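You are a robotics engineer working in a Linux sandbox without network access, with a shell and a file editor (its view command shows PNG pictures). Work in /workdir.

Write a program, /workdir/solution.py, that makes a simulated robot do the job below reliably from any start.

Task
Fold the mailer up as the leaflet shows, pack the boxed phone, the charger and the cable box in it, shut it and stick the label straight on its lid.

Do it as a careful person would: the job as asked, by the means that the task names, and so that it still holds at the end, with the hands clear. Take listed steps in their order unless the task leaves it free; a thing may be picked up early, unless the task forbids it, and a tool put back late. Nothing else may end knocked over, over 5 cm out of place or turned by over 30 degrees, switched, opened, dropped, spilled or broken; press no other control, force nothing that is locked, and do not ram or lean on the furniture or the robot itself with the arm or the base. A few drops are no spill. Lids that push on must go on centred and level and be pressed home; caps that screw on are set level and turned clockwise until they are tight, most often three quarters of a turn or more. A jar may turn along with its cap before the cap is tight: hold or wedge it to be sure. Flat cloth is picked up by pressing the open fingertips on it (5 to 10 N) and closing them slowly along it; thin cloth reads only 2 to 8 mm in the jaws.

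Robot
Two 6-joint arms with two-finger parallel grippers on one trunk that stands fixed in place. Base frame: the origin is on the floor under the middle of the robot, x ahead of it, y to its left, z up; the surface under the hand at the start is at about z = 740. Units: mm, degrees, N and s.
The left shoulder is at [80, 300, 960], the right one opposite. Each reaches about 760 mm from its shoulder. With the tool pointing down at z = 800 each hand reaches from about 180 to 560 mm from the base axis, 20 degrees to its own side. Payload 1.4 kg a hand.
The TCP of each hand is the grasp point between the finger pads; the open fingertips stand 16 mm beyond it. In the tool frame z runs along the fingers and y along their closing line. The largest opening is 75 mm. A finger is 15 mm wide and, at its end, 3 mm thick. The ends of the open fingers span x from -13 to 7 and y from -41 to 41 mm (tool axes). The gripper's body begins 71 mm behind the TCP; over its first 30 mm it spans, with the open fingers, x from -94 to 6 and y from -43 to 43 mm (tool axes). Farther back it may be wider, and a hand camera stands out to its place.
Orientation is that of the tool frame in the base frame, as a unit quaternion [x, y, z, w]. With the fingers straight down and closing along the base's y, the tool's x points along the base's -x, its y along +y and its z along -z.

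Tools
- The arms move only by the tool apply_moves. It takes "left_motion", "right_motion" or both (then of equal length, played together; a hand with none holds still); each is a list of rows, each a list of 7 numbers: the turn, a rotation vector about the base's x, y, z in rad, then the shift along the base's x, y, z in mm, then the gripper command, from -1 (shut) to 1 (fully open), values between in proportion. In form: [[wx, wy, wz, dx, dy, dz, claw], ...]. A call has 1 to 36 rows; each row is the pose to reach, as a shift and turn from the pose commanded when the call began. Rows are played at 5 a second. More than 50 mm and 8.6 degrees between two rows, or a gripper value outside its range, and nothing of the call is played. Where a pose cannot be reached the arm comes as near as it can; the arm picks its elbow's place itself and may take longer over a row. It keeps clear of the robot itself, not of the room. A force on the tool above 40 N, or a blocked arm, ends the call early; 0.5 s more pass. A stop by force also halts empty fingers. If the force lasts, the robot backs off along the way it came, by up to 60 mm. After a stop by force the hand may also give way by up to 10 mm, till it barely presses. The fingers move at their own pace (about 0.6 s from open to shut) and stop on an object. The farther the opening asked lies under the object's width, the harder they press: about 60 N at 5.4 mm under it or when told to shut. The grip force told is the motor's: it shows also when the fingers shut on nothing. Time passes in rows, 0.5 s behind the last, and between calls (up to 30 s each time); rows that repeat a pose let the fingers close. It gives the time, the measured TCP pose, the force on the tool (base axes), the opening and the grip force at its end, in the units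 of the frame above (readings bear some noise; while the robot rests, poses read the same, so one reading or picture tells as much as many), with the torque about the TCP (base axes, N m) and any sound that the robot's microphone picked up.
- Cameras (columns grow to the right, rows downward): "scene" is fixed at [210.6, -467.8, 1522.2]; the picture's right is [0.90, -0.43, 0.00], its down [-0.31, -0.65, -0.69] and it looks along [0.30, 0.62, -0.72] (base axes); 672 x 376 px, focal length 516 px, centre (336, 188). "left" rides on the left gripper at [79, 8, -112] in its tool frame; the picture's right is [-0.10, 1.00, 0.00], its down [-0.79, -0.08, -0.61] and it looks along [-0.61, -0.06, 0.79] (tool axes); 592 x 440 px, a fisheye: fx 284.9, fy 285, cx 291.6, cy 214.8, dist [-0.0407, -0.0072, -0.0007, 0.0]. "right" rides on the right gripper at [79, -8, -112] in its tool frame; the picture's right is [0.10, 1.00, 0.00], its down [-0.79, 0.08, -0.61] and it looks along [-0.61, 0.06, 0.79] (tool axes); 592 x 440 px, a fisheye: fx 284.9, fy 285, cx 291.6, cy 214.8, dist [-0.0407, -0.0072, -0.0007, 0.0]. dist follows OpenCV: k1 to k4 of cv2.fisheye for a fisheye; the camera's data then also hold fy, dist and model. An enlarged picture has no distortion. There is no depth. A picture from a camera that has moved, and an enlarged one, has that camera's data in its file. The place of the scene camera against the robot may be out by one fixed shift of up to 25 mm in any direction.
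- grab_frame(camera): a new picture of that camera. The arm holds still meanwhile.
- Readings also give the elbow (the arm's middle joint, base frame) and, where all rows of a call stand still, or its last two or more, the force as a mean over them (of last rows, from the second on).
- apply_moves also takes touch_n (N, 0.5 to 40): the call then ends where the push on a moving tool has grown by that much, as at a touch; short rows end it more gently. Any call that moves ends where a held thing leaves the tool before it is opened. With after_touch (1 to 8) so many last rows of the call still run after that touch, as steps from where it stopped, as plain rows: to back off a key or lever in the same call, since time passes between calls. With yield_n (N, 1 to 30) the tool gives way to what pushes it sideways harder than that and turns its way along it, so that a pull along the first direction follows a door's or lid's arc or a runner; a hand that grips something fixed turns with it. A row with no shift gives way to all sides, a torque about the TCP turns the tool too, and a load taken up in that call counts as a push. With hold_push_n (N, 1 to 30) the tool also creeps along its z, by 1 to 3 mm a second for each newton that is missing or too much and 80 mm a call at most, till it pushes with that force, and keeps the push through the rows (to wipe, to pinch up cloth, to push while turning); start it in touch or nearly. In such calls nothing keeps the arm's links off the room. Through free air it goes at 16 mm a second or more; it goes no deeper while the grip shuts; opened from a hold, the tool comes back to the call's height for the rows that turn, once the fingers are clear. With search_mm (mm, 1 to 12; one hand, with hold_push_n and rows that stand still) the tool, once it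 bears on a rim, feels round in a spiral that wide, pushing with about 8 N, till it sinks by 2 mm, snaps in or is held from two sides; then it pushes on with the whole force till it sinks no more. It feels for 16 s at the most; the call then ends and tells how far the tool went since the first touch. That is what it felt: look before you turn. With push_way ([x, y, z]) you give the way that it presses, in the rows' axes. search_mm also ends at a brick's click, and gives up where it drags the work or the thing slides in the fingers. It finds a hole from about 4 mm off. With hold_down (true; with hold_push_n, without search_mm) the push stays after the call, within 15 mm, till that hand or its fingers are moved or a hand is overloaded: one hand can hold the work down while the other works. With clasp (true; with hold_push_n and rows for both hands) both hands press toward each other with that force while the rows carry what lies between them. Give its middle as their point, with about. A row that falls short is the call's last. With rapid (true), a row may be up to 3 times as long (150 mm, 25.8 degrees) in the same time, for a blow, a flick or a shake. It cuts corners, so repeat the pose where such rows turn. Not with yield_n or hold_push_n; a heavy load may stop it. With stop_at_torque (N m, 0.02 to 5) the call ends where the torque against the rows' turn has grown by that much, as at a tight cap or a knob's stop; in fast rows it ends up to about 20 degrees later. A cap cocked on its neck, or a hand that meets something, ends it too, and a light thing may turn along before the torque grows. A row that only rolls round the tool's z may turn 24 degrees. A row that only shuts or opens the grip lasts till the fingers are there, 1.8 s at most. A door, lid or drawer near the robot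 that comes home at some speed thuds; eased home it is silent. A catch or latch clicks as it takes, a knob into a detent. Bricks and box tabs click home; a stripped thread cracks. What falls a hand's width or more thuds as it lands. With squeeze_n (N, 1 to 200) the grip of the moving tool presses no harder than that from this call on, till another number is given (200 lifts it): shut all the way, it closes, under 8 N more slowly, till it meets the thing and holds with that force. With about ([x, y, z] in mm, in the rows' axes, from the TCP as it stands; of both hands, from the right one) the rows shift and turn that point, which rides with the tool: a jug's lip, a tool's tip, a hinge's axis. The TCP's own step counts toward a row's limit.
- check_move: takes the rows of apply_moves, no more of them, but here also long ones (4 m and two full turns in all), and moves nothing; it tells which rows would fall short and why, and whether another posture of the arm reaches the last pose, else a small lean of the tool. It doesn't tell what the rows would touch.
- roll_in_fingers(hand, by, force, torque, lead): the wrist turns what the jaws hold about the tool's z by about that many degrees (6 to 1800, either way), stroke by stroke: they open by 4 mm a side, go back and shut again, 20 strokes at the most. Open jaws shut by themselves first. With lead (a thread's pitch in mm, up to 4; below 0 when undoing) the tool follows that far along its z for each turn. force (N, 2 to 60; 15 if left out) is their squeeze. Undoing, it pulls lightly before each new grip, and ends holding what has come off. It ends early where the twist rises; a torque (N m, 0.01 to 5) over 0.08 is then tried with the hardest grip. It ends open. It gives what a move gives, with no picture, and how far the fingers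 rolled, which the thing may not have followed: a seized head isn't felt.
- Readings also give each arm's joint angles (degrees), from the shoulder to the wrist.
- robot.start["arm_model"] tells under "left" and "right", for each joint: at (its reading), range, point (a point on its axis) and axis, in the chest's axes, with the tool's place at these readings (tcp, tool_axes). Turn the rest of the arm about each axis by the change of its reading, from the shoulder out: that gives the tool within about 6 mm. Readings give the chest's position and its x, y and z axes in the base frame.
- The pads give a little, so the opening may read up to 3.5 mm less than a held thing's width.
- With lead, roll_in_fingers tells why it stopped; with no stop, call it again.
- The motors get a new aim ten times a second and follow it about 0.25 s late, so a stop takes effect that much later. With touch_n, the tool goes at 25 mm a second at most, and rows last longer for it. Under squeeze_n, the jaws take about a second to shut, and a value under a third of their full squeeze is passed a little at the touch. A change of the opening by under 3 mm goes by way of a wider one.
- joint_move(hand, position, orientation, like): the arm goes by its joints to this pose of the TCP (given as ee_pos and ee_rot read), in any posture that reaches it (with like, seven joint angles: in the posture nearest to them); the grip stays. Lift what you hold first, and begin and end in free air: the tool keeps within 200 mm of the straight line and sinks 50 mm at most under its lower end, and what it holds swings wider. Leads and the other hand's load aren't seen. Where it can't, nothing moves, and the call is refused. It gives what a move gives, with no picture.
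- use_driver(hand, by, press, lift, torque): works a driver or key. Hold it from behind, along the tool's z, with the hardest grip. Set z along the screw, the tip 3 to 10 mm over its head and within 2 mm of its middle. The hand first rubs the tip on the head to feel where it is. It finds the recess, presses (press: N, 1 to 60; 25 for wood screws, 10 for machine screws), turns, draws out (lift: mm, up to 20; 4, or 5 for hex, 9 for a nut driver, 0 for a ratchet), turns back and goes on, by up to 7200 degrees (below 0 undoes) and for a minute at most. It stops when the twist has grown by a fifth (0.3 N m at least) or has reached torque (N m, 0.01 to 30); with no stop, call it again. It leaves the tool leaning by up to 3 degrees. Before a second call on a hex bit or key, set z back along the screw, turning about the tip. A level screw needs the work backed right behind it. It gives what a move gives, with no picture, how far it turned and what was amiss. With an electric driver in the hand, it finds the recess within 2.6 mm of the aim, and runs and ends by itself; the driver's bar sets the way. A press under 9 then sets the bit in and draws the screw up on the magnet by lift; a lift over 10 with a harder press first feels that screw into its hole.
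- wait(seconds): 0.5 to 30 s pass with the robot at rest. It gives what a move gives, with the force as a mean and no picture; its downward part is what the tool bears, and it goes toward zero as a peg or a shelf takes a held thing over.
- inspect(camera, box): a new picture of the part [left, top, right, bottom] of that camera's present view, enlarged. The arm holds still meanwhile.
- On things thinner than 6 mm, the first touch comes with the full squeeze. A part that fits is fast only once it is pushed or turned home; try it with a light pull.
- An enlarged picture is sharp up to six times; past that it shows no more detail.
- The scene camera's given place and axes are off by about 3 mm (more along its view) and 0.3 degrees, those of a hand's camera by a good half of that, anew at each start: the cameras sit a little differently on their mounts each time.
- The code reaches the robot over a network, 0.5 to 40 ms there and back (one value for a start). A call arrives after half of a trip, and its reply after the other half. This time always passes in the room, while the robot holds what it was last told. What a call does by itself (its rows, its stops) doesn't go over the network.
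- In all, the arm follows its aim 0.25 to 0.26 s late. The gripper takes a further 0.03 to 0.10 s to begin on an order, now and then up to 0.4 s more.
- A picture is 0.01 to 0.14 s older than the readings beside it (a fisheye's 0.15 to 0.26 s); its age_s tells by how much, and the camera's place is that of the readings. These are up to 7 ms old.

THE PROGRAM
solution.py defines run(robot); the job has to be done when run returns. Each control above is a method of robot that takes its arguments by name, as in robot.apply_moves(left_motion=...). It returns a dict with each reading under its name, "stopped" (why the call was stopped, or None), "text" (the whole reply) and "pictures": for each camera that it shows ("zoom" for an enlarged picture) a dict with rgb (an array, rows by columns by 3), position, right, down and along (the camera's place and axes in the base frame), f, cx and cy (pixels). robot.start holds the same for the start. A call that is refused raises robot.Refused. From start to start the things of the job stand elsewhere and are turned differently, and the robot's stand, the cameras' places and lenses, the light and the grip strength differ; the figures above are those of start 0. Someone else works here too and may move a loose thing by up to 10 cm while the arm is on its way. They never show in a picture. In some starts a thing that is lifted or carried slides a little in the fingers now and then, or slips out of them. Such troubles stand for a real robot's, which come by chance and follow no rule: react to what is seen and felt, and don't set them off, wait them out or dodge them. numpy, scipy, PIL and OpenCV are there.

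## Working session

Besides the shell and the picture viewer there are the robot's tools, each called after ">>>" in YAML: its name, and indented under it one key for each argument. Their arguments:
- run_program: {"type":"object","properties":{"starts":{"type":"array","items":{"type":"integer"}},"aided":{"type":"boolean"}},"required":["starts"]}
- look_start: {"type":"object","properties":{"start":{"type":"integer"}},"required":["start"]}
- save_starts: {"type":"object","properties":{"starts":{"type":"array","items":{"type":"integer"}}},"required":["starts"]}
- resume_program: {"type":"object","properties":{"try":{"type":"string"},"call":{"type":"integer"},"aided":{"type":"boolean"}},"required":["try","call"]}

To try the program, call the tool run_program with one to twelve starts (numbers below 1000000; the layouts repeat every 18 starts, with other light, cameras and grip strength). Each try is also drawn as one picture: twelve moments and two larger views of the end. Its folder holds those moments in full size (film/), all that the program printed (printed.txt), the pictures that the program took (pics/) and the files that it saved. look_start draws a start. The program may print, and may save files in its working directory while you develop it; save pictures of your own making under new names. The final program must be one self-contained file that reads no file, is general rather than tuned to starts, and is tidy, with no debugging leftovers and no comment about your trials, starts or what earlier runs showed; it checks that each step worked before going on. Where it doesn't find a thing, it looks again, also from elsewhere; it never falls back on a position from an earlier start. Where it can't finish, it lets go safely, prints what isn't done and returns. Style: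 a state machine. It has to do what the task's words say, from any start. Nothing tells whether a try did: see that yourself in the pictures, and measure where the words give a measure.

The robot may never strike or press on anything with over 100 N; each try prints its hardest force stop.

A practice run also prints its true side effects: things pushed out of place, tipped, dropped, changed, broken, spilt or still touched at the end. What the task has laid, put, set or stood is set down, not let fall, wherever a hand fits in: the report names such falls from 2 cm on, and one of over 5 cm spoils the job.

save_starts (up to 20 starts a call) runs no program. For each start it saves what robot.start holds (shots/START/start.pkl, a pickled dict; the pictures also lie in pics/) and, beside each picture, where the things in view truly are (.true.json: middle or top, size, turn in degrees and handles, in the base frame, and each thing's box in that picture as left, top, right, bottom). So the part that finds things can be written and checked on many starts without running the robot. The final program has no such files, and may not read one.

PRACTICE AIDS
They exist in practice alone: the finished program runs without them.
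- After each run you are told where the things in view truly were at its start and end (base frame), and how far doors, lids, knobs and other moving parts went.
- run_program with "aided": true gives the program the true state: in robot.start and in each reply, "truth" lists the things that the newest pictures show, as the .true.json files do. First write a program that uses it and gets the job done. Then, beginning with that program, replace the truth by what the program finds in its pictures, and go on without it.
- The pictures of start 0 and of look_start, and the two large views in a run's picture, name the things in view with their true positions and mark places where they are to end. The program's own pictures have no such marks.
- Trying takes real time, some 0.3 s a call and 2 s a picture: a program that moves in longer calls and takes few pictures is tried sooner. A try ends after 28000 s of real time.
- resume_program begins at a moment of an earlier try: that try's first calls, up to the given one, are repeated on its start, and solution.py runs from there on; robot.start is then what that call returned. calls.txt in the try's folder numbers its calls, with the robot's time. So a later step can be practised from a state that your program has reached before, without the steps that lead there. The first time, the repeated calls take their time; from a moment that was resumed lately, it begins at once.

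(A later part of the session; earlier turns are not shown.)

```bash
cd /workdir && sed -n '175,$p' src/g_*.py; cat src/i_*.py
```

```text
        """Take the working hand through its stops; the holding hand pushes back against its sideways press."""
        rows = {hand: self.rig.densify(hand, stops, speed)}
        if self.holding:
            down = self.rig.here(self.holding)
            rows[self.holding] = [Stop(down.T, 0, self.holding_press - (0.75, 0.75, 0) * row.press) for row in rows[hand]]
        self.rig.follow(rows)

    def drive(self, hand, stops, speed=50.0):
        """Take the working hand through its stops. The press grows and falls with the fingertip's lag, a side force keeps
        the fingertip from straying, and the hand goes on only when both errors are small. Returns the last stop reached."""
        share, aside, k = 0.6, np.zeros(3), 0
        for _ in range(len(stops) + 10):
            stop, way = stops[k], unit(stops[k].press)
            aside -= way * (aside @ way)
            self.braced(hand, [Stop(stop.T, stop.grip, share * stop.press + aside)], speed)
            miss = apply(stop.T, TIP) - self.tip(hand)
            lag, planned = miss @ way, max(np.linalg.norm(stop.press), 1.5)
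            astray = np.linalg.norm(miss - lag * way)
            if k == len(stops) - 1 and lag < 3 and astray < 12:
                return stop
            if lag > 25 or astray > 30:
                break
            share = np.clip(share + 0.7 * lag * (self.rig.force_for(hand, way) @ way) / planned, 0.3, min(3, 22 / planned))
            aside += self.rig.force_for(hand, unit(miss - lag * way) * max(astray - 3.5, 0))
            aside *= planned / max(np.linalg.norm(aside) * 1.7, planned)
            k = min(k + (lag < 5 and astray < 12), len(stops) - 1)
        return stops[max(k - 1, 0)]

    def steer(self, hand, stops, most, speed=45.0):
        """Take a hand through its stops against forces that are not well known: what it misses each by is turned into
        more press, up to most newtons. Returns how far it stays from the last."""
        extra = np.zeros(3)
        for stop in stops:
            for _ in range(4):
                self.rig.go(hand, [Stop(stop.T, stop.grip, stop.press + extra, torque=stop.torque)], speed)
                miss = apply(stop.T, TIP) - self.tip(hand)
                extra += 0.7 * self.rig.force_for(hand, miss)
                extra *= most / max(np.linalg.norm(extra), most)
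                if np.linalg.norm(miss) < 4:
                    break
        return np.linalg.norm(miss)

    def pause(self, seconds):
        self.rig.take(self.rig.robot.wait(seconds=seconds))


class Folder(Hands):
    """The handgrips that fold the mailer's panels."""

    def prise_way(self, name, places, length, slack, tilt):
        """A way to raise a panel that lies on the table with one open gripper: one fingertip stands behind the crease,
        the other squeezes against a cut edge, length from it, and the hand tilts. places are ranges along the crease."""
        world, panel = self.world, PANELS[name]

        def build(flip, side, f, lean):
            frames, rest = world.frames(), max(world.angles[name], 0)
            F, (low, high) = frames[panel["parent"]], places[min(int(side), len(places) - 1)]
            out, axis = F[:3, :3] @ panel["out"], F[:3, :3] @ panel["axis"]
            reach = length * polar(rest)[0] + HALF_CARD * polar(rest)[1]
            behind = min(10.0, 75 - slack - reach)
            span = behind + reach
            foot = apply(F, panel["hinge"] + np.abs(panel["axis"]) * (low + (high - low) * f) - behind * panel["out"]) + HALF_CARD * UP
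            touch = tuple(NAMES[k] for k in panel["carries"]) + (panel["parent"], "base", "outerL", "outerR")

            def stop(angle, width, grip, down, moment):
                R = turn(axis * (angle - 2.5)) @ axes(-leaning(axis, lean, out, 0), flip * out)
                T = on_toe(foot, R, -flip * (width / 2 + 1))
                torque = cross(foot - apply(T, TIP), -down * UP) + axis * moment
                return Stop(T, grip, -down * UP, {name: rest + angle * span / reach}, touch, torque)
            landing = stop(0, span + slack, span + slack, 18, -250)
            tilted = [stop(a, span, span, 24, 1.2 * crease_moment(name, rest, rest + 1.15 * a)) for a in np.linspace(0, tilt, 5)]
            return (lean / 14) ** 2, [shifted(landing, 22 * UP), landing] + tilted
        return self.best_way(build, [(0, len(places)), (0, 1), (-25, 25)], count=30)

    def prise(self, way, name, seconds):
        """The fingers close only so far that the standing one cannot slide over the crease.
        Where they meet no edge, they land again a little farther in."""
        rig, hand = self.rig, way.hand
        stops = way.build()
        least, squeeze = stops[-1].grip - 14, 15 if name == "front" else 12
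        inward = unit((stops[-1].T[:3, 3] - stops[2].T[:3, 3]) * (1, 1, 0))
        for step in (0, 5, 10):
            landing, *tilted = [Stop(shifted(stop, step * inward).T, stop.grip, stop.press, torque=stop.torque) for stop in stops[1:]]
            tilted = [Stop(stop.T, least, stop.press, torque=stop.torque) for stop in tilted]
            self.land(hand, landing, settle=True)
            rig.follow({hand: [Stop(rig.here(hand).T, least, landing.press, torque=landing.torque)]}, 6, squeeze_n=squeeze)
            if rig.arms[hand].squeeze > 3:
                break
            rig.go(hand, [shifted(landing, 6 * UP, least)], 40)
        rig.go(hand, tilted, 22)
        self.pause(seconds)
        rig.go(hand, tilted[-2:1:-1], 40)
        rig.follow({hand: [shifted(tilted[2], 0, landing.grip)]}, 3, squeeze_n=200)
        rig.go(hand, [shifted(tilted[2], 25, landing.grip)], 70)

    def push_plan(self, name, on, edge, last, overlap, flex=None, drag=0.0, preload=0.0):
        """What folds the crease name to the angle last with shut fingers, which reach behind an edge of the panel on.
        flex gives the angles by which the creases between the two give way meanwhile. With drag, the fingers
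        draw the panel down by so many millimetres beyond a right angle; preload presses them on an edge that they lift by friction."""
        world, ends = self.world, (vec(*edge[0], 0), vec(*edge[1], 0))
        across = cross(UP, unit(ends[1] - ends[0]))
        across *= np.sign((PANELS[on]["poly"].mean(0) - edge[0]) @ across[:2])

        def build(flip, f, a, b, roll):
            rest = world.angles[name]
            angles = np.linspace(rest, last, int((last - rest) / 14) + 2)
            moments = np.array([crease_moment(name, rest, angle) for angle in angles])
            shapes = [{name: angle, **{k: world.angles[k] + give * moment / moments[-1] for k, give in (flex or {}).items()}}
                      for angle, moment in zip(angles, moments)]
            F = np.array([world.frames(**shape)[on] for shape in shapes])
            at, inward, normal = F[:, :3, :3] @ (ends[0] + (ends[1] - ends[0]) * f) + F[:, :3, 3], F[:, :3, :3] @ across, F[:, :3, 2]
            ahead = unit((inward[0] + normal[0]) * (1, 1, 0))
            R = axes(-leaning(-ahead, a, cross(UP, ahead), b), flip * yaw_turn(roll) @ ahead)
            facing, deep = normal @ R[:, 2], inward @ R[:, 2]
            along = units(R[:, 2] - np.maximum(facing, 0)[:, None] * (normal - inward))
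            contact = units(normal * np.where(facing < 0, deep, 1)[:, None] - inward * np.minimum(facing, 0)[:, None])
            riding = np.clip((0.95 - (contact * normal).sum(1)) / 0.3, 0, 1)
            room = np.clip((at[:, 2] - world.table - 5) / np.maximum(-along[:, 2], 0.01), 1.0, overlap)
            p = at + along * (room + (room[0] - room) * riding)[:, None]
            p, shift = self.bearing(F, on, p, R, -contact)
            way = units(contact + normal * 0.8 + inward * 0.4 * (1 - riding)[:, None])
            centre, axis = hinge_line(world.frames(), name)
            force = way * (moments / np.maximum(cross(p - centre, way) @ axis, 20))[:, None]
            sinking = drag * np.clip((angles - 80) / (last - 80), 0, 1)[:, None] * UP
            p, force = p - sinking, force - sinking / 6 + preload * riding[:, None] * contact
            lowest = world.table + 2 + np.abs(R[2, :2]) @ (6, 2)
            stops = [Stop(tip_at(np.maximum(tip, (-np.inf, -np.inf, lowest)), R), 0, press, shape, (on,)) for tip, press, shape in zip(p, force, shapes)]
            ready = shifted(stops[0], -10 * unit(contact[0] * (1, 1, 0)))
            cost = ((shift / 10) ** 2).mean() + bool(flex) * (max(22 - a, 0) / 7) ** 2
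            cost += shortfall((along * inward).sum(1), 0.3, 0.7) + shortfall((contact * normal).sum(1), 0.2, 0.6)
            return cost + shortfall(p[:, 2] - world.table, 2, 4) + 10 * bool(drag) * shortfall(p[-1, 2] - world.table, 8, 13), [shifted(ready, 35), ready] + stops
        return build, [(0, 1), (-55, 62), (-55, 55), (-90, 90)]

    @staticmethod
    def bearing(F, name, p, R, away):
        """Fingertip places, moved from p along away, at which the gripper just touches a panel; how far they moved."""
        P = (CARD_POINTS[name] @ F[:, :3, :3].transpose(0, 2, 1) + (F[:, :3, 3] - p)[:, None]) @ R + TIP
        step, shift = (away @ R)[:, None], np.full(len(p), 50.0)
        for _ in range(5):
            shift = np.maximum(shift - gripper_distance(P - step * shift[:, None, None], 0).min(1) + HALF_CARD, 3)
        return p + away * shift[:, None], shift

    def push(self, way, name, seconds):
        rig, hand = self.rig, way.hand
        above, ready, *stops = way.build()
        rig.go(hand, [ready, shifted(stops[0], 0)], 60)
        reached = self.drive(hand, stops[not stops[0].press.any():])
        self.pause(seconds)
        rest = max(crease_rest(reached.shape[name]), self.world.angles[name])
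        back = [reached] + [stop for stop in stops[::-1] if rest + 8 < stop.shape[name] < reached.shape[name]]
        self.braced(hand, [shifted(stop, 0) for stop in back] + [shifted(back[-1], 55)], 70)
        self.world.expect(name, rest, 8)

    def ear_way(self, name, hold, end=None):
        """A way to fold an ear in, or to set the back wall upright by its edge at an end, while the other hand holds."""
        end = end or name[-1]
        s = SIGN[end]
        if name == "back":
            plans = [(((93 * s, 90), (93 * s, 108)), 93, 14)]
        elif name.startswith("back"):
            plans = [(((146.3 * s, 72), (146.3 * s, 90)), 142, 16, None, 8)]
        else:
            plans = [(((146.3 * s, -72), (146.3 * s, -95)), 143, 16), (((128 * s, -108), (138 * s, -108)), 143, 22)]
        ways = [self.best_way(*self.push_plan(name, name, *plan), [END_HAND[end]], lambda way: self.crowding(way, hold), 120) for plan in plans]
        for way in ways:
            way.cost += self.crowding(way, hold)
        return min(ways, key=lambda way: way.cost)

    def on_lid(self, flip, u, lean, **shape):
        """The tool's pose when it reaches over the tuck flap, as deep as its lean allows, and pinches the lid."""
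        F = self.world.frames(**shape)["lid"]
        v = 287 - polar(abs(lean)) @ (87, -6, 0)
        return F @ tip_at(vec(u, v, 0), axes((np.tan(np.radians(lean)), -1, 0), flip * UP))

    def crimp_plan(self, last):
        """What folds the half raised back wall to the angle last: the hand draws the lid upright, pinches it from above
        and pushes it down, so that the wall folds under it and the lid is left leaning back, out of the way."""
        world = self.world

        def build(flip, u, reaching, lean):
            rest, back = world.angles["back"], world.mailer[:3, 1]

            def stop(wall, lid, slant=None, grip=0):
                shape = {"back": wall, "lid": lid}
                T, frames = self.on_lid(flip, u, lean, **shape), world.frames(**shape)
                if slant is None:
                    return Stop(T, grip, shape=shape, touch=("lid", "flap"))
                (crease, axis), foot, way = hinge_line(frames, "lid"), hinge_line(frames, "back")[0], slant * back - UP
                bent = np.clip(18 * lid, -320, 320)
                moment = crease_moment("back", rest, wall) - bent
                force, arm = (1.05 if wall == last else 0.7) * way * moment / (cross(crease - foot, way) @ axis), crease - apply(T, TIP)
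                return Stop(T, grip, force, shape, ("lid", "flap"), axis * bent + cross(arm - axis * (arm @ axis), force))

            def fork(behind, below, **shape):
                edge = apply(world.frames(**shape)["flap"], (u, 280, 0))
                return Stop(tip_at(edge - back * behind + R[:, 2] * below, R), 75, shape=shape, touch=("lid", "flap"))
            R = self.on_lid(flip, u, reaching, back=90, lid=0)[:3, :3]
            upright = max(rest, 85)
            stops = [stop(*step) for step in ((98, 0, -1), (112, -8, -0.3), (128, -20, -0.1), (141, -33, 0), (last, 108 - last, 0.12))]
            left = {"back": crease_rest(last - 4), "lid": -crease_rest(41), "flap": 9, "back earL": -12, "back earR": -12}
            taking = [fork(20, -18), fork(20, 35), stop(upright, 90 - upright, grip=46)]
            leaving = [stop(left["back"] + 5, -12), fork(-8, 35, **left), fork(-8, -18, **left)]
            return (u / 50) ** 2 + (reaching / 30) ** 2 + (lean / 12) ** 2, taking + stops + leaving
        return build, [(-55, 55), (-35, 35), (-25, 25)]

    def crimp(self, way, seconds):
        rig, hand = self.rig, way.hand
        above, fork, taken, *stops, upright, loose, clear = way.build()
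        rig.go(hand, [fork], 90)
        self.steer(hand, [taken], 6, 70)
        self.steer(hand, [shifted(taken, 0, 16)], 6)
        rig.follow({hand: [Stop(taken.T, 0, rig.here(hand).press)]}, 4)
        if self.tip(hand)[2] > apply(self.world.frames(**taken.shape)["flap"], PANELS["flap"]["hinge"])[2] - 8:
            raise Trouble("the fingers do not reach the lid")
        self.braced(hand, stops[:2], 45)
        self.release()
        rig.make_room(hand, stops)
        rig.go(hand, stops[2:], 40)
        self.pause(seconds)
        rig.go(hand, [Stop(stop.T, 0, stop.press / 3, torque=stop.torque / 3) for stop in stops[-2:0:-1]] + [upright], 60)
        rig.go(hand, [shifted(upright, 0, 24), loose, clear], 110)
        for name, angle in clear.shape.items():
            self.world.expect(name, angle, 8)

    # Rolling a side over: the leading fingertip's u and height, the opening, the share of the hand's outward lean,
    # the press outward and down, and the three creases. The fingertip presses close to the top of the wall for a while,
    # so that the top crease is folded well before the inner one gives way.
    ROLL = [(228, 32, 0, 1, 0, 0, (14, 0, 0)), (188, 28, 0, 1, 0, 0, (26, 0, 0)), (174, 67, 0, 1, -0.6, -0.5, (42, 0, 0)),
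            (148, 89, 0, 0.95, -0.6, -0.3, (60, 0, 0)), (122, 100, 0, 0.8, -0.6, 0, (77, 0, 0)), (98, 102, 0, 0.65, -0.8, 0, (90, 0, 0)),
            (80, 98, 10, 0.55, -0.9, 0.8, (90, 25, 0)), (64, 87, 42, 0.5, -0.4, 1.5, (90, 52, 0)), (60, 74, 56, 0.6, 0, 2.5, (90, 66, 0)),
            (70, 68, 37, 0.6, -0.5, 4, (90, 72, 0)), (77, 63, 25, 0.56, -0.5, 7, (90, 82, 5)), (77, 56, 25, 0.56, 0, 9, (90, 95, 10)),
            (76, 45, 24, 0.3, 0.8, 7, (90, 95, 40)), (72, 29, 29, 0, 1, 3.5, (90, 92, 60)), (69, 16, 33, 0, 0.4, 1.5, (90, 90, 66)),
            (78, 17, 22, 0, 0, 0, (90, 90, 76)), (88, 21, 10, 0, 0, 0, (90, 90, 90))]
    # The same for a side that stands half open: the outer finger sets the outer wall upright first.
    ROLL_ON = [(114, 88, 62, 1, 0, 0, (50, 50, 65)), (78, 90, 62, 1, -1.2, 0, (64, 50, 65)), (58, 88, 62, 1, -1.8, 0, (88, 50, 65)),
               (56, 66, 50, 0.45, -1.8, 0, (90, 50, 65)), (57, 44, 46, 0, -1, 1, (90, 55, 65)), (62, 29, 41, 0, 0, 2, (90, 70, 68))]

    def roll_plan(self, end):
        """What rolls a side over the ears: one finger pushes it up from below and takes the inner wall round and down,
        while the other comes down outside the outer wall, till the two pinch the double wall."""
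        s, names = SIGN[end], ("outer" + end, "top" + end, "inner" + end)
        touch = names + ("front ear" + end, "back ear" + end)
        steps = self.ROLL if self.world.angles[names[0]] < 25 else self.ROLL_ON + self.ROLL[-3:]

        def build(flip, v, forward, outward):
            M = self.world.mailer
            out, stops = s * M[:3, 0], []
            for u, height, grip, lean, across, down, angles in steps:
                R = axes(-leaning(-M[:3, 1], forward * (0.3 + 0.7 * lean), out, outward * lean), flip * out)
                T = tip_at(apply(M, (s * u, v, height)), R, vec(1, -flip * grip / 2, 16))
                stops.append(Stop(T, grip, across * out - down * UP, dict(zip(names, angles)), touch))
            done = shifted(stops[-1], 0, 36)
            cost = ((v + 5) / 25) ** 2 + ((forward - 10) / 20) ** 2 + ((outward - 46) / 6) ** 2
            return cost, [shifted(stops[0], 60)] + stops + [done, shifted(done, 70)]
        return build, [(-30, 10), (-10, 30), (36, 54)]

    def tilted(self, stop, end, angle):
        """A stop of the hand that pinches the mailer, when it has tipped the end up by an angle."""
        M = self.world.mailer
        D = twist([*(-SIGN[end] * angle * M[:3, 1]), 0, 0, 0], apply(M, (-SIGN[end] * 97, 0, -HALF_CARD)))
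        return Stop(D @ stop.T, 0, -2 * UP, stop.shape, NAMES)

    def pinch_plan(self, end):
        """What holds the mailer by its front wall, well away from one end, and can tip that end up."""
        s = SIGN[end]

        def build(flip, u, lean):
            shape = {"front": 87}
            F, tip = self.world.frames()["front"], vec(-s * u, -88, 0)
            L = tip_at(tip, axes((s * np.tan(np.radians(lean)), 1, 0), flip * UP))
            round_it = Stop(F @ L, 54, touch=("front",))
            shut = Stop(self.world.frames(**shape)["front"] @ L, 0, -10 * UP, shape, ("front",))
            return ((lean - 20) / 25) ** 2 + ((u - 40) / 25) ** 2, [shifted(round_it, 60), round_it, shut, self.tilted(shut, end, 14), shut]
        return build, [(20, 70), (0, 45)]

    def roll(self, way, end):
        rig, hand, holder = self.rig, way.hand, self.holding
        above, *stops, loose, clear = way.build()
        held, rig.heard = rig.here(holder), ""
        if self.world.angles["outer" + end] < 25:
            rig.go(holder, [self.tilted(held, end, angle) for angle in (0, 14)], 60)
            rig.go(hand, stops[:2], 80)
            rig.go(holder, [self.tilted(held, end, 0), held], 50)
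            stops = stops[2:]
        for stop in stops[:-1]:
            self.braced(hand, [stop], 50)
            if stop.press[2] < -8:
                self.pause(3)
        locked = self.lock(hand, stops[-1])
        rig.follow({hand: [loose]}, 3, squeeze_n=200)
        rig.go(hand, [clear], 90)
        for name, angle in zip(loose.shape, (70, 60, 80)):
            self.world.expect(name, angle, 8)
        return locked

    def lock(self, hand, stop):
        """Pinch a rolled side and drag its inner wall down till the tabs click. The pinch has to be just so light
        that the outer finger slides. Returns whether they did."""
        rig, arm, squeeze = self.rig, self.rig.arms[hand], 26.0
        for _ in range(3):
            rig.follow({hand: [shifted(stop, 0, 0)]}, 6, squeeze_n=squeeze)
            if "click" in rig.heard or not 6 < arm.opening < 13:
                break
            before = self.tip(hand)[2]
            rig.go(hand, [Stop(stop.T, 0, -33 * UP)], 20, 3)
            squeeze += 4 if before - self.tip(hand)[2] > 7 else -5
            rig.go(hand, [shifted(stop, 0, 0)], 20)
            if "click" in rig.heard:
                break
            rig.follow({hand: [shifted(stop, 0, 12), shifted(stop, 2, 12)]}, 2)
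        return "click" in rig.heard

    def seat_way(self, end):
        """A way to press on a side whose tabs have only just caught, with the end of the fingers across its inner edge."""
        s = SIGN[end]

        def build(flip, v, inward, forward):
            M = self.world.mailer
            T = on_toe(apply(M, (s * 84.5, v, 62)), axes(-leaning(-s * M[:3, 0], inward, -M[:3, 1], forward), flip * M[:3, 1]))
            down = Stop(T, 0, -28 * UP, touch=[name + end for name in ("outer", "top", "inner", "front ear", "back ear")])
            return ((inward - 12) / 6) ** 2 + (forward / 20) ** 2 + (v / 25) ** 2, [shifted(down, 45), down]
        return self.best_way(build, [(-35, 10), (5, 22), (-10, 20)], HANDS, None, 30)

    def seat(self, way):
        rig, (above, down) = self.rig, way.build()
        rig.heard = ""
        self.land(way.hand, down, settle=True)
        self.pause(1)
        rig.go(way.hand, [shifted(down, 0), above], 80)
        return "click" in rig.heard

# ---------------------------------------------------------------- shutting

class Closer(Folder):
    """The handgrips that fold the lid's wings and flap and shut the mailer."""

    def clamp_plan(self, bend=None):
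        """What holds the open lid by its flap. With bend, it goes on to fold the flap so far, the lid leaning back."""
        world = self.world

        def build(flip, u, lean):
            def stop(lid, flap, grip=0):
                shape = {"lid": lid, "flap": flap}
                frames = world.frames(**shape)
                T = frames["flap"] @ tip_at(vec(u, 246, 0), axes((np.tan(np.radians(lean)), -1, 0), flip * UP))
                (crease, axis), moment = hinge_line(frames, "flap"), crease_moment("flap", 0, flap)
                force, arm = frames["lid"][:3, :3] @ vec(0, -6, -moment / 100), crease - apply(T, TIP)
                return Stop(T, grip, force, shape, ("lid", "flap"), axis * moment + cross(arm - axis * (arm @ axis), force))
            shut = stop(-12, 102 - world.angles["back"])
            round_it = Stop(shut.T, 70, touch=shut.touch)
            stops = [shifted(round_it, 55), round_it, shut]
            if bend:
                loose = stop(-15, crease_rest(bend) + 4)
                loose = Stop(loose.T, 30, shape=loose.shape, touch=loose.touch)
                stops += [stop(*step) for step in ((-20, 40), (-25, 62), (-25, 84), (-25, bend))] + [loose, shifted(loose, 60)]
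            return (u / 40) ** 2 + (lean / 30) ** 2, stops
        return build, [(-45, 45), (-42, 42)]

    def bend(self, way, seconds):
        rig, hand = self.rig, way.hand
        *stops, loose, clear = way.build()[3:]
        rig.make_room(hand, stops)
        rig.go(hand, stops, 60)
        self.pause(seconds)
        rig.go(hand, [shifted(stops[-2], 0), shifted(loose, 0, 0), loose, clear], 90)
        rig.busy.discard(hand)
        self.holding = None
        for name, angle in loose.shape.items():
            self.world.expect(name, angle, 8)

    def wing_plan(self, end):
        s = SIGN[end]
        return self.push_plan("wing" + end, "wing" + end, ((134.8 * s, 170), (134.8 * s, 198)), 143, 16)

    # Tucking in: the angle of the lid from the table behind, the flap's, the hand's lean toward the front, the fingertip's
    # v on the flap, the press down and toward the back.
    TUCK = [(90, 70, 0, 259, 2, 0), (107, 78, 0, 259, 2.5, 0), (122, 90, 0, 259, 3, 0.8), (133, 106, 5, 259, 3, 2), (143, 119, 19, 259, 3, 2.6),
            (152, 121, 28, 259, 3, 2.6), (160, 116, 30, 259, 3.5, 2.2), (165, 108, 17, 251, 4, 1.5)]

    def tucking(self):
        """The steps of tucking in. A lid that is far forward already no longer resists; there the flap is bent first."""
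        lid, flap = self.world.angles["back"] + self.world.angles["lid"], self.world.angles["flap"]
        first = [(lid, flap, 0, 259, 0.5 * (lid < 105), 0)]
        if lid < 105:
            return first + self.TUCK
        bending = [(lid + 2, 80, 0, 259, 0, 2.5), (lid + 3, 98, 10, 259, 0, 4), (lid + 4, 114, 19, 259, 0.5, 4)]
        return 3 * first + bending + [(*step[:4], step[4] * (step[0] - lid) / (175 - lid), step[5]) for step in self.TUCK if step[0] > lid + 8]

    def tuck_plan(self):
        """What shuts the lid: one fingertip draws it down by the flap till the other comes to lie on it; the two bend
        the flap between them and guide it in behind the front wall, and the second presses the lid home."""
        world = self.world

        def build(flip, u, high, low):
            M, wall, stops = world.mailer, world.angles["back"], []

            def orientation(lid, lean):
                aside = np.interp(lid, (95, 135), (high, low))
                return turn(M[:3, 0] * lean) @ axes(-leaning(M[:3, 0], aside, UP, 0), flip * M[:3, 1])

            def stop(lid, flap, lean, v, down, back):
                shape = {"back": max(wall, 88), "lid": lid - max(wall, 88), "flap": flap} if stops else {}
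                frames, R = world.frames(**shape), orientation(lid, lean)
                p, normal = apply(frames["flap"], (u, v, -HALF_CARD)), frames["lid"][:3, 2]
                grip = (apply(frames["lid"], (u, 200, -HALF_CARD)) - p) @ normal / (flip * R[:, 1] @ normal) if lid > 120 else 44
                return Stop(on_toe(p, R, -flip * grip / 2), grip, back * M[:3, 1] - down * UP, shape, ("lid", "flap", "front"))

            def on_lid(lid, flap, v, force):
                shape = {"back": 90, "lid": lid - 90, "flap": flap}
                T = on_toe(apply(world.frames(**shape)["lid"], (u, v, -HALF_CARD)), orientation(lid, 0), flip * 30)
                return Stop(T, 60, -force * UP, shape, ("lid", "flap", "front"))
            for step in self.tucking():
                stops.append(stop(*step))
            stops += [on_lid(170, 97, 192, 4), on_lid(176, 92, 200, 5), on_lid(181, 90, 205, 8)]
            return (u / 30) ** 2 + (high / 40) ** 2 + (low / 15) ** 2, [shifted(stops[0], 45), shifted(stops[0], 10)] + stops + [shifted(stops[-1], 70)]
        return build, [(-30, 30), (-45, 45), (-35, 35)]

    def backstop_way(self, work):
        """A way to stand shut fingers on the table behind the mailer, in line with the push of a way of work."""
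        M = self.world.mailer
        line, shape = apply(inverse(M), apply(work.stops[-6].T, TIP))[0], work.stops[0].shape

        def build(flip, u, aside, behind, roll):
            M = self.world.mailer
            R = axes(-leaning(M[:3, 0], aside, M[:3, 1], behind), flip * polar(roll))
            down = Stop(on_toe(apply(M, (line + u, 61, -HALF_CARD)), R), 0, -self.HOLD_FORCE * UP, shape, ("back", "base"))
            low = apply(inverse(M) @ down.T, GRIPPER_AT[:16])
            cost = shortfall((low[TIPS:, 1] - 0.06 * low[TIPS:, 2]).min() - low[:TIPS, 1].min(), -2, 2)
            down.T[:3, 3] += M[:3, 1] * (55 - low[:TIPS, 1].min())
            behind_it = shifted(down, 17 * M[:3, 1] + 8 * UP)
            return cost + (u / 12) ** 2, [shifted(behind_it, 70), behind_it, down]
        return self.best_way(build, [(-20, 20), (-58, 58), (0, 35), (-90, 90)], [OTHER[work.hand]],
                             lambda way: self.crowding(work, way), 120)

    def back_up(self, way):
        above, behind, down = way.build()
        self.rig.travel(way.hand, [above, behind, down])
        self.rig.go(way.hand, [behind], 90)
        self.land(way.hand, down)
        self.grasped(way.hand)

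    def draw_lid(self, way):
        """Draw the lid forward and keep it there, which leaves room behind the mailer."""
        above, ready, *stops = way.build()[:5]
        self.rig.go(way.hand, [ready, shifted(stops[0], 0)] + stops[1:], 60)
        for name, angle in stops[-1].shape.items():
            self.world.expect(name, angle, 8)
        self.rig.busy.add(way.hand)

    def tuck(self, way):
        rig, hand = self.rig, way.hand
        *stops, clear = way.build()[5:]
        self.steer(hand, stops[:-3], 8)
        rig.go(hand, stops[-3:], 40)
        self.pause(6)
        rig.go(hand, [shifted(stops[-1], 0), shifted(stops[-1], 15 * UP)], 20)
        rig.go(hand, [clear], 90)
        rig.busy.discard(hand)
        for name, angle in clear.shape.items():
            self.world.expect(name, angle, 4)
```

```bash
cd /workdir && wc -l src/*.py && cat solution.py && cat src/z_job.py
```

```text
   314 src/a_geom.py
    96 src/b_arm.py
   187 src/c_room.py
   322 src/d_world.py
   348 src/e_rig.py
   361 src/f_eyes.py
   504 src/g_fold.py
   135 src/h_pack.py
   130 src/i_shut.py
   127 src/j_label.py
   143 src/k_move.py
   408 src/z_job.py
  3075 total
import sys; sys.path.insert(0,'/workdir')
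from dbg import *
def run(robot):
    drive(robot,5,again=4,most=1450)

# ---------------------------------------------------------------- the job

def on_bench(middle, spread):
    """How ill places suit work that wants the mailer square, lid away from the robot, about so far ahead."""
    return lambda yaw, x, y: (wrap(yaw + 90) / 7) ** 2 + ((x - middle) / spread) ** 2 + (y / 130) ** 2


def beside_end(end):
    """Points that the hands need free to fold an end of the mailer."""
    return [(SIGN[end] * u, v, 0) for u, v in ((245, -5), (160, 95), (160, -95))]


def flap_at_hand(yaw, x, y):
    """How ill places suit the raising of the back wall by the flap."""
    flap_x, flap_y = x - 255 * np.sin(np.radians(yaw)), y + 255 * np.cos(np.radians(yaw))
    far = np.hypot(flap_x - 80, np.abs(flap_y) - 300)
    return (np.maximum(far - 480, 0) / 25) ** 2 + (np.maximum(310 - flap_x, 0) / 15) ** 2 + (np.maximum(x - 480, 0) / 30) ** 2


class Job:
    """The state machine. The state follows from how the mailer is seen to be; each state works, and then the mailer is
    looked at again. A state that fails lets go, and comes round again if it is still needed."""

    TRIES = 7

    def __init__(self, robot):
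        self.rig = Rig(robot)
        self.world = self.rig.world
        self.eyes = Eyes(self.rig)
        self.mover = Mover(self.rig, self.eyes)
        self.folder = Closer(self.rig)
        self.packer = Packer(self.rig)
        self.labeller = Labeller(self.rig)
        self.done = set()
        self.tries = collections.Counter()
        self.unsure = None                                  # ranges of the hinges that have been worked on since the last look

    def state(self):
        angles = self.world.angles
        if "survey" not in self.done:
            return ("survey",)
        if self.unsure is not None:
            return ("look",)
        open_ends = [end for end in SIGN if end not in self.done]
        if max(angles["outer" + end] for end in SIGN) < 25 and max(angles[name] for name in EARS) < 45:
            if angles["back"] < 45:
                return ("raise_back",) if angles["flap"] + 3 * angles["back"] > 14 else ("lift_flap",)
            if angles["front"] < 9:
                return ("lift_front",)
            if angles["back"] < (84 if self.tries["crimp_back",] < 2 else 77):
                return ("crimp_back",)
            if angles["front"] < 76:
                return ("raise_front",)
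        if open_ends:
            end = min(open_ends, key=self.cramped)
            return "seat_side" if angles["outer" + end] > 78 else "make_side", end
        for name in GOODS:
            if name not in self.done:
                return "pack", name
        if angles["back"] + angles["lid"] < 172:
            for end in SIGN:
                if angles["wing" + end] < 82:
                    return "fold_wing", end
            return ("bend_flap",) if angles["flap"] < 52 else ("shut",)
        if "label laid" not in self.done:
            return ("lay_label",) if self.labeller.carrier else ("take_label",)
        return None if "label" in self.done else ("smooth_label",)

    def run(self):
        while (state := self.state()) and self.tries[state] < self.TRIES:
            self.tries[state] += 1
            self.step(*state)
        self.labeller.carrier = None
        self.let_go()
        for hand in HANDS:
            with contextlib.suppress(Trouble, self.rig.robot.Refused):
                self.rig.park(hand)
        print(f"Not done: the job ends at the step {' '.join(state)}." if state else "The job is done.")

    def step(self, name, *arguments):
        try:
            getattr(self, name)(*arguments)
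        except (Trouble, self.rig.robot.Refused) as trouble:
            print(f"{' '.join((name, *arguments))}: {trouble}")
            self.let_go()
            self.unsure = self.unsure or self.loose_hinges()

    def loose_hinges(self):
        """Ranges round the angles of the lid, its flap and the front wall, which anything may have bent while they stand free."""
        angles = self.world.angles
        free = {"front": angles["front"] > 45 and not self.done & set(SIGN)} | dict.fromkeys(("lid", "flap"), 45 < angles["back"] + angles["lid"] < 165)
        return {name: (angles[name] - 30, angles[name] + 30) for name in free if free[name]}

    def let_go(self):
        """Take the hands off whatever they touch, and back along their fingers. One that carries the label keeps it."""
        rig = self.rig
        for hand in sorted(set(HANDS) - {self.labeller.carrier}, key=lambda hand: (hand == self.folder.holding, hand)):
            arm, now = rig.arms[hand], Stop(self.world.tool(hand))
            near = rig.posture(hand).from_cloud(card_cloud(self.world.frames()))[0] < 20
            with contextlib.suppress(Trouble, rig.robot.Refused):
                if arm.load:
                    self.packer.set_down(hand)
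                elif hand in rig.busy or arm.squeeze > 3 and arm.opening > 1 or now.T[2, 3] < self.world.table + 50 or near:
                    grip = min(arm.opening + 22, 75) * (arm.opening > 1)
                    rig.play({hand: [(arm.q + SAG, grip, np.zeros(6))]}, 3, squeeze_n=200)
                    rig.goal[hand] = None
                    rig.withdraw(hand, 60)
        rig.busy.clear()
        self.folder.holding = None

    def arranged(self, plan, unfit, room):
        """Slide the mailer to where plan() gives a low cost, unless it is there; returns what else plan gives."""
        world, loose = self.world, [name for name in GOODS if name not in self.done]
        for slides in range(8):
            here, found = world.place, []
            for route in itertools.islice(self.mover.routes(unfit, loose, room, 5 + 3 * slides), 7):
                world.x[30:33] = route[-1]
                cost, *ways = plan()
                world.x[30:33] = here
                found.append((cost + 3 * len(found), route, ways))
                if min(item[0] for item in found) < 22 + 6 * len(found):
                    break
            cost, route, ways = min(found, key=lambda item: item[0], default=(np.inf, None, None))
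            if cost >= PROHIBITIVE:
                raise Trouble("there is no place with room for this")
            if len(route) == 1:
                return ways
            self.mover.slide(route)
        raise Trouble("the mailer does not get to its place")

    def approach(self, way):
        """Take a hand to the start of its way, and look at the mailer from there."""
        before = self.world.mailer
        self.rig.travel(way.hand, way.build()[:len(way.stops)])
        self.eyes.track([self.rig.view(way.hand)])
        if np.any(np.array(gap(before, self.world.mailer)) > (25, 8)):
            raise Trouble("the mailer has been moved")

    # ------------------------------------------------------------ the states

    def survey(self):
        eyes = self.eyes
        views = eyes.look_round(50.0 * (self.tries["survey",] > 1))
        eyes.find_blank(views)
        missing = [name for name in GOODS if not eyes.find_good(views, name) and name not in self.rig.boxes]
        if not eyes.find_label(views) and "label" not in self.rig.boxes:
            missing.append("label")
        eyes.find_room(views)
        if missing:
            raise Trouble("not found: " + ", ".join(missing))
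        self.done.add("survey")

    def look(self):
        again = self.tries["look",] - 1
        self.eyes.review(vec(3, 10) * (1 + again), HANDS[again % 2:][:1] if again else HANDS, **self.unsure)
        self.unsure, self.tries["look",] = None, 0

    def lift(self, name, plan, last):
        """Prise a panel up a little, so that a finger gets under its edge."""
        for tilt in (15, last)[int(self.world.angles[name] > 3):]:
            way = plan(tilt)
            if way.cost >= PROHIBITIVE:
                raise Trouble(f"the {name} is out of reach")
            self.approach(way)
            self.unsure = {name: (0, 39)}
            self.folder.prise(way, name, 2 if tilt < 20 else 5)
            self.world.expect(name, crease_rest(1.05 * tilt) + 2, 4)
            self.world.loosen(2, 7)

    def back_plan(self):
        plan = self.folder.push_plan("back", "flap", ((-52, 280), (52, 280)), 118, 24, {"lid": 12, "flap": 6}, preload=4.5)
        return self.folder.two_handed(*plan)

    def lift_flap(self):
        def prising(tilt):
            return self.folder.prise_way("flap", [(-50, 50)], 51.7, 5, tilt)

        def plan():
            cost, flap = prising(48).cost, self.world.angles["flap"]
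            if cost < PROHIBITIVE:
                self.world.x[World.HINGE["flap"]] = 24
                cost += self.back_plan()[0]
                self.world.x[World.HINGE["flap"]] = flap
            return (cost,)
        self.arranged(plan, flap_at_hand, [(0, 290, 0)])
        self.lift("flap", prising, 48)

    def push_held(self, name, work, hold, seconds, **ranges):
        self.approach(hold)
        self.folder.hold(hold)
        self.approach(work)
        self.unsure = ranges
        self.folder.push(work, name, seconds)
        self.folder.release()

    def raise_back(self):
        work, hold = self.arranged(self.back_plan, flap_at_hand, [(0, 290, 0)])
        self.push_held("back", work, hold, 5, back=(0, 90), lid=(-6, 30), flap=(0, 48))

    def lift_front(self):
        def prising(tilt):
            return self.folder.prise_way("front", [(-80, -22), (22, 80)], 58.8, 5, tilt)
        self.arranged(lambda: (prising(38).cost,), on_bench(385, 16), [(0, -120, 0)])
        self.lift("front", prising, 38)

    def crimp_back(self):
        folder, fold = self.folder, 154 if self.world.angles["back"] < 75 else 158
        work, hold = self.arranged(lambda: folder.two_handed(*folder.crimp_plan(fold), held=(0, 5)), on_bench(380, 22), [(0, 150, 0)])
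        self.approach(hold)
        folder.hold(hold)
        self.approach(work)
        self.unsure = dict(back=(60, 102), lid=(-36, 21), flap=(-42, 39))
        folder.crimp(work, 10)

    def raise_front(self):
        def plan():
            pairs = []
            for hand, s in SIDE.items():
                pairs.append(self.folder.two_handed(*self.folder.push_plan("front", "front", ((50 * s, -116.3), (35 * s, -116.3)), 147, 15), [hand]))
                if pairs[-1][0] < 12:
                    break
            return min(pairs, key=lambda pair: pair[0])
        work, hold = self.arranged(plan, on_bench(390, 20), [(0, -140, 0)])
        self.push_held("front", work, hold, 8, front=(0, 99))
        for end in SIGN:
            self.world.expect("front ear" + end, -7, 4)

    def cramped(self, end):
        """What an end of the mailer lacks of room; an end that has been begun comes first."""
        lack = self.mover.hindrance(self.world.place[None], GOODS, beside_end(end))[1][0]
        return lack - self.world.angles["back ear" + end]

    def make_side(self, end):
        """While one hand holds the front wall, the other folds the ears of an end in and rolls the side over them."""
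        folder, hand, world = self.folder, END_HAND[end], self.world

        def plan():
            roll = folder.best_way(*folder.roll_plan(end), [hand])
            hold = folder.best_way(*folder.pinch_plan(end), [OTHER[hand]], lambda way: folder.crowding(roll, way), 30)
            cost = roll.cost + hold.cost + folder.crowding(roll, hold)
            for name in ("back ear" + end, "front ear" + end):
                if cost < PROHIBITIVE and world.angles[name] < 77:
                    cost += folder.ear_way(name, hold).cost / 2
            return cost, roll, hold
        roll, hold = self.arranged(plan, on_bench(380, 35), beside_end(end))
        self.approach(hold)
        self.unsure = {"front": (45, 96)}
        folder.pinch(hold)
        for name, least, seconds in 2 * [("back ear" + end, 77, 6), ("front ear" + end, 77, 6)] + [("back", 85, 3)]:
            if world.angles[name] < least and world.angles["outer" + end] < 25:
                way = folder.ear_way(name, hold, end)
                if way.cost >= PROHIBITIVE:
                    raise Trouble(f"the {name} is out of reach")
                self.approach(way)
                self.unsure = {name: (0 if name != "back" else 72, 105)}
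                folder.push(way, name, seconds)
                self.eyes.review((1, 3), [hand], **self.unsure)
        self.approach(roll)
        self.unsure = {"outer" + end: (0, 93), "top" + end: (0, 96), "inner" + end: (0, 111)}
        if folder.roll(roll, end):
            self.locked(end)
        folder.release()

    def seat_side(self, end):
        """Press home a side that stays up without having clicked. One that stays up through a second press is home."""
        way = self.folder.seat_way(end)
        if way.cost >= PROHIBITIVE:
            raise Trouble("the side is out of reach")
        self.approach(way)
        self.unsure = {"outer" + end: (42, 93), "top" + end: (30, 96), "inner" + end: (57, 111)}
        if self.folder.seat(way) or self.tries["seat_side", end] > 1:
            self.locked(end)

    def locked(self, end):
        self.done.add(end)
        self.world.lock(end)
        self.unsure = {}

    def locate(self, name, views=()):
        """Find one of the goods, or the label, near where it was; if these views do not show it, look from elsewhere."""
        eyes, was = self.eyes, self.rig.boxes[name][0][:3, 3]
        if name in GOODS and not views:
            views = [eyes.lookout(was, steep=self.world.footing(was, {}) > self.world.table)]
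        for radius, target, hands in ((130, None, None), (130, was, HANDS), (400, self.world.mailer[:3, 3], HANDS), (400, was, HANDS[:1]), (620, was, HANDS[1:])):
            if hands:
                views = [eyes.lookout(target, hands, steep=target is not was), self.rig.view("scene")]
            if eyes.find_label(views, near=was[:2], radius=radius) if name == "label" else eyes.find_good(views, name, was[:2], radius):
                return
        raise Trouble(f"the {name} is not to be seen")

    def reach_for(self, name, plan):
        """Take a hand to the start of the way that plan() gives for a thing, till the thing is seen where it was planned for."""
        rig = self.rig
        for _ in range(4):
            planned, way = rig.boxes[name][0], plan()
            if way.cost >= PROHIBITIVE:
                raise Trouble(f"the {name} is out of reach")
            views = []
            for first in [self.eyes.aside(way.hand, way.stops[0], planned[:3, 3])] * (name in GOODS) + way.stops[:1]:
                rig.travel(way.hand, [first, *way.stops])
                views.append(rig.view(way.hand))
            if name in GOODS:
                self.eyes.gauge_height(views, name)
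            else:
                self.eyes.gauge_label(views[0])
            self.locate(name, views[-1:])
            rig.boxes[name] = nearest_turn(rig.boxes[name][0], planned), rig.boxes[name][1]
            if max(gap(planned, rig.boxes[name][0])) < 20:
                return way
        raise Trouble(f"the {name} does not stay in its place")

    def pack(self, name):
        """Look where a good lies. Unless that is well in the mailer, draw it within reach or put it in, and come round again."""
        rig, packer = self.rig, self.packer
        self.locate(name)
        if packer.lies_well(name, [other for other in GOODS if other in self.done]):
            self.done.add(name)
        elif not packer.inside(name) and packer.packing_way(name, False).cost > 30:
            packer.fetch(self.reach_for(name, lambda: packer.fetching_way(name)), name)
        else:
            if not packer.inside(name):
                self.arranged(lambda: (packer.packing_way(name).cost,), on_bench(375, 45), [(0, 0, 0)])
            way = self.reach_for(name, lambda: packer.packing_way(name))
            packer.take(way, name)
            arm, T = rig.arms[way.hand], self.world.tool(way.hand)
            arm.load = inverse(T) @ self.eyes.held_good(rig.view(way.hand), name, T @ arm.load[0]), *arm.load[1:]
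            rig.travel(way.hand, [shifted(stop, 0, 0) for stop in way.build()[3:5]])
            self.eyes.track([rig.view(way.hand), rig.close_up(self.world.mailer[:3, 3], 190)])
            packer.put(way)

    def fold_wing(self, end):
        folder, hand, angles = self.folder, END_HAND[end], self.world.angles
        bend = 106 if angles["flap"] < 52 and max(angles["wing" + other] for other in SIGN if other != end) > 82 else None

        def plan():
            work = folder.best_way(*folder.wing_plan(end), [hand], None, 100)
            hold = folder.best_way(*folder.clamp_plan(bend), [OTHER[hand]], lambda way: folder.crowding(work, way.part(0, 3)), 40)
            return work.cost + hold.cost + folder.crowding(work, hold.part(0, 3)), work, hold
        work, hold = self.arranged(plan, on_bench(365, 25), [(0, 110, 0)])
        self.approach(hold.part(0, 3))
        self.unsure = {"lid": (-33, 45), "flap": (0, 75), "wing" + end: (0, 105)}
        folder.pinch(hold)
        self.approach(work)
        folder.push(work, "wing" + end, 6)
        if bend:
            folder.bend(hold, 2)
        folder.release()

    def bend_flap(self):
        def plan():
            way = self.folder.best_way(*self.folder.clamp_plan(106), HANDS, None, 40)
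            return way.cost, way
        way, = self.arranged(plan, on_bench(365, 25), [(0, 110, 0)])
        self.approach(way)
        self.unsure = dict(lid=(-33, 66), flap=(0, 75))
        self.folder.pinch(way)
        self.folder.bend(way, 2)

    def shut(self):
        folder = self.folder
        work, hold = self.arranged(lambda: folder.two_handed(*folder.tuck_plan(), HANDS, (4, None), folder.backstop_way), on_bench(370, 25), [(0, 90, 0)])
        self.approach(work)
        self.unsure = dict(lid=(-24, 93), flap=(24, 99))
        folder.draw_lid(work)
        folder.back_up(hold)
        folder.tuck(work)
        folder.release()

    def take_label(self):
        self.locate("label")
        self.arranged(lambda: (self.labeller.taking_way().cost,), on_bench(410, 70), [(0, 0, 0)])
        self.labeller.take(self.reach_for("label", self.labeller.taking_way))
        feeder = self.rig.boxes["label"][0]
        if self.eyes.spot([self.rig.view(self.labeller.carrier)], "label", feeder[2, 3], feeder[:2, 3], 0) is not None:
            self.labeller.carrier = None
            raise Trouble("the fingers have missed the label")

    def lay_label(self):
        """Carry the label over the lid, see with the other hand's camera how it hangs, and lay it down."""
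        rig, labeller = self.rig, self.labeller
        lay, other = labeller.laying_way(labeller.carrier, labeller.pinching), OTHER[labeller.carrier]
        rig.travel(lay.hand, lay.stops)
        rig.busy.add(lay.hand)
        for _ in range(3):
            view = self.eyes.lookout(labeller.carried()[:3, 3], [other], steep=True)
            self.eyes.track([view])
            if (seen := self.eyes.held_label(view, labeller.carried())) is not None:
                break
        else:
            seen = labeller.carried()
        press = labeller.pressing_way(lay.build()[0].place, [(0, 25)], [other], lambda way: labeller.crowding(way, lay.part(0, 4)))
        rig.travel(other, press.stops[:1])
        try:
            labeller.lay(lay, press, seen)
        finally:
            self.done |= set() if labeller.carrier else {"label laid"}

    def smooth_label(self):
        planned = self.labeller.place()
        view = self.eyes.lookout(planned[:3, 3], steep=True)
        self.eyes.track([view])
        seen = self.eyes.spot([view], "label", planned[2, 3], planned[:2, 3], 80)
        if seen is None:
            self.done -= {"label laid"} if self.tries["smooth_label",] % 2 == 0 else set()
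            raise Trouble("the label is not on the lid")
        self.labeller.smooth(nearest_turn(seen, planned))
        self.done.add("label")
```

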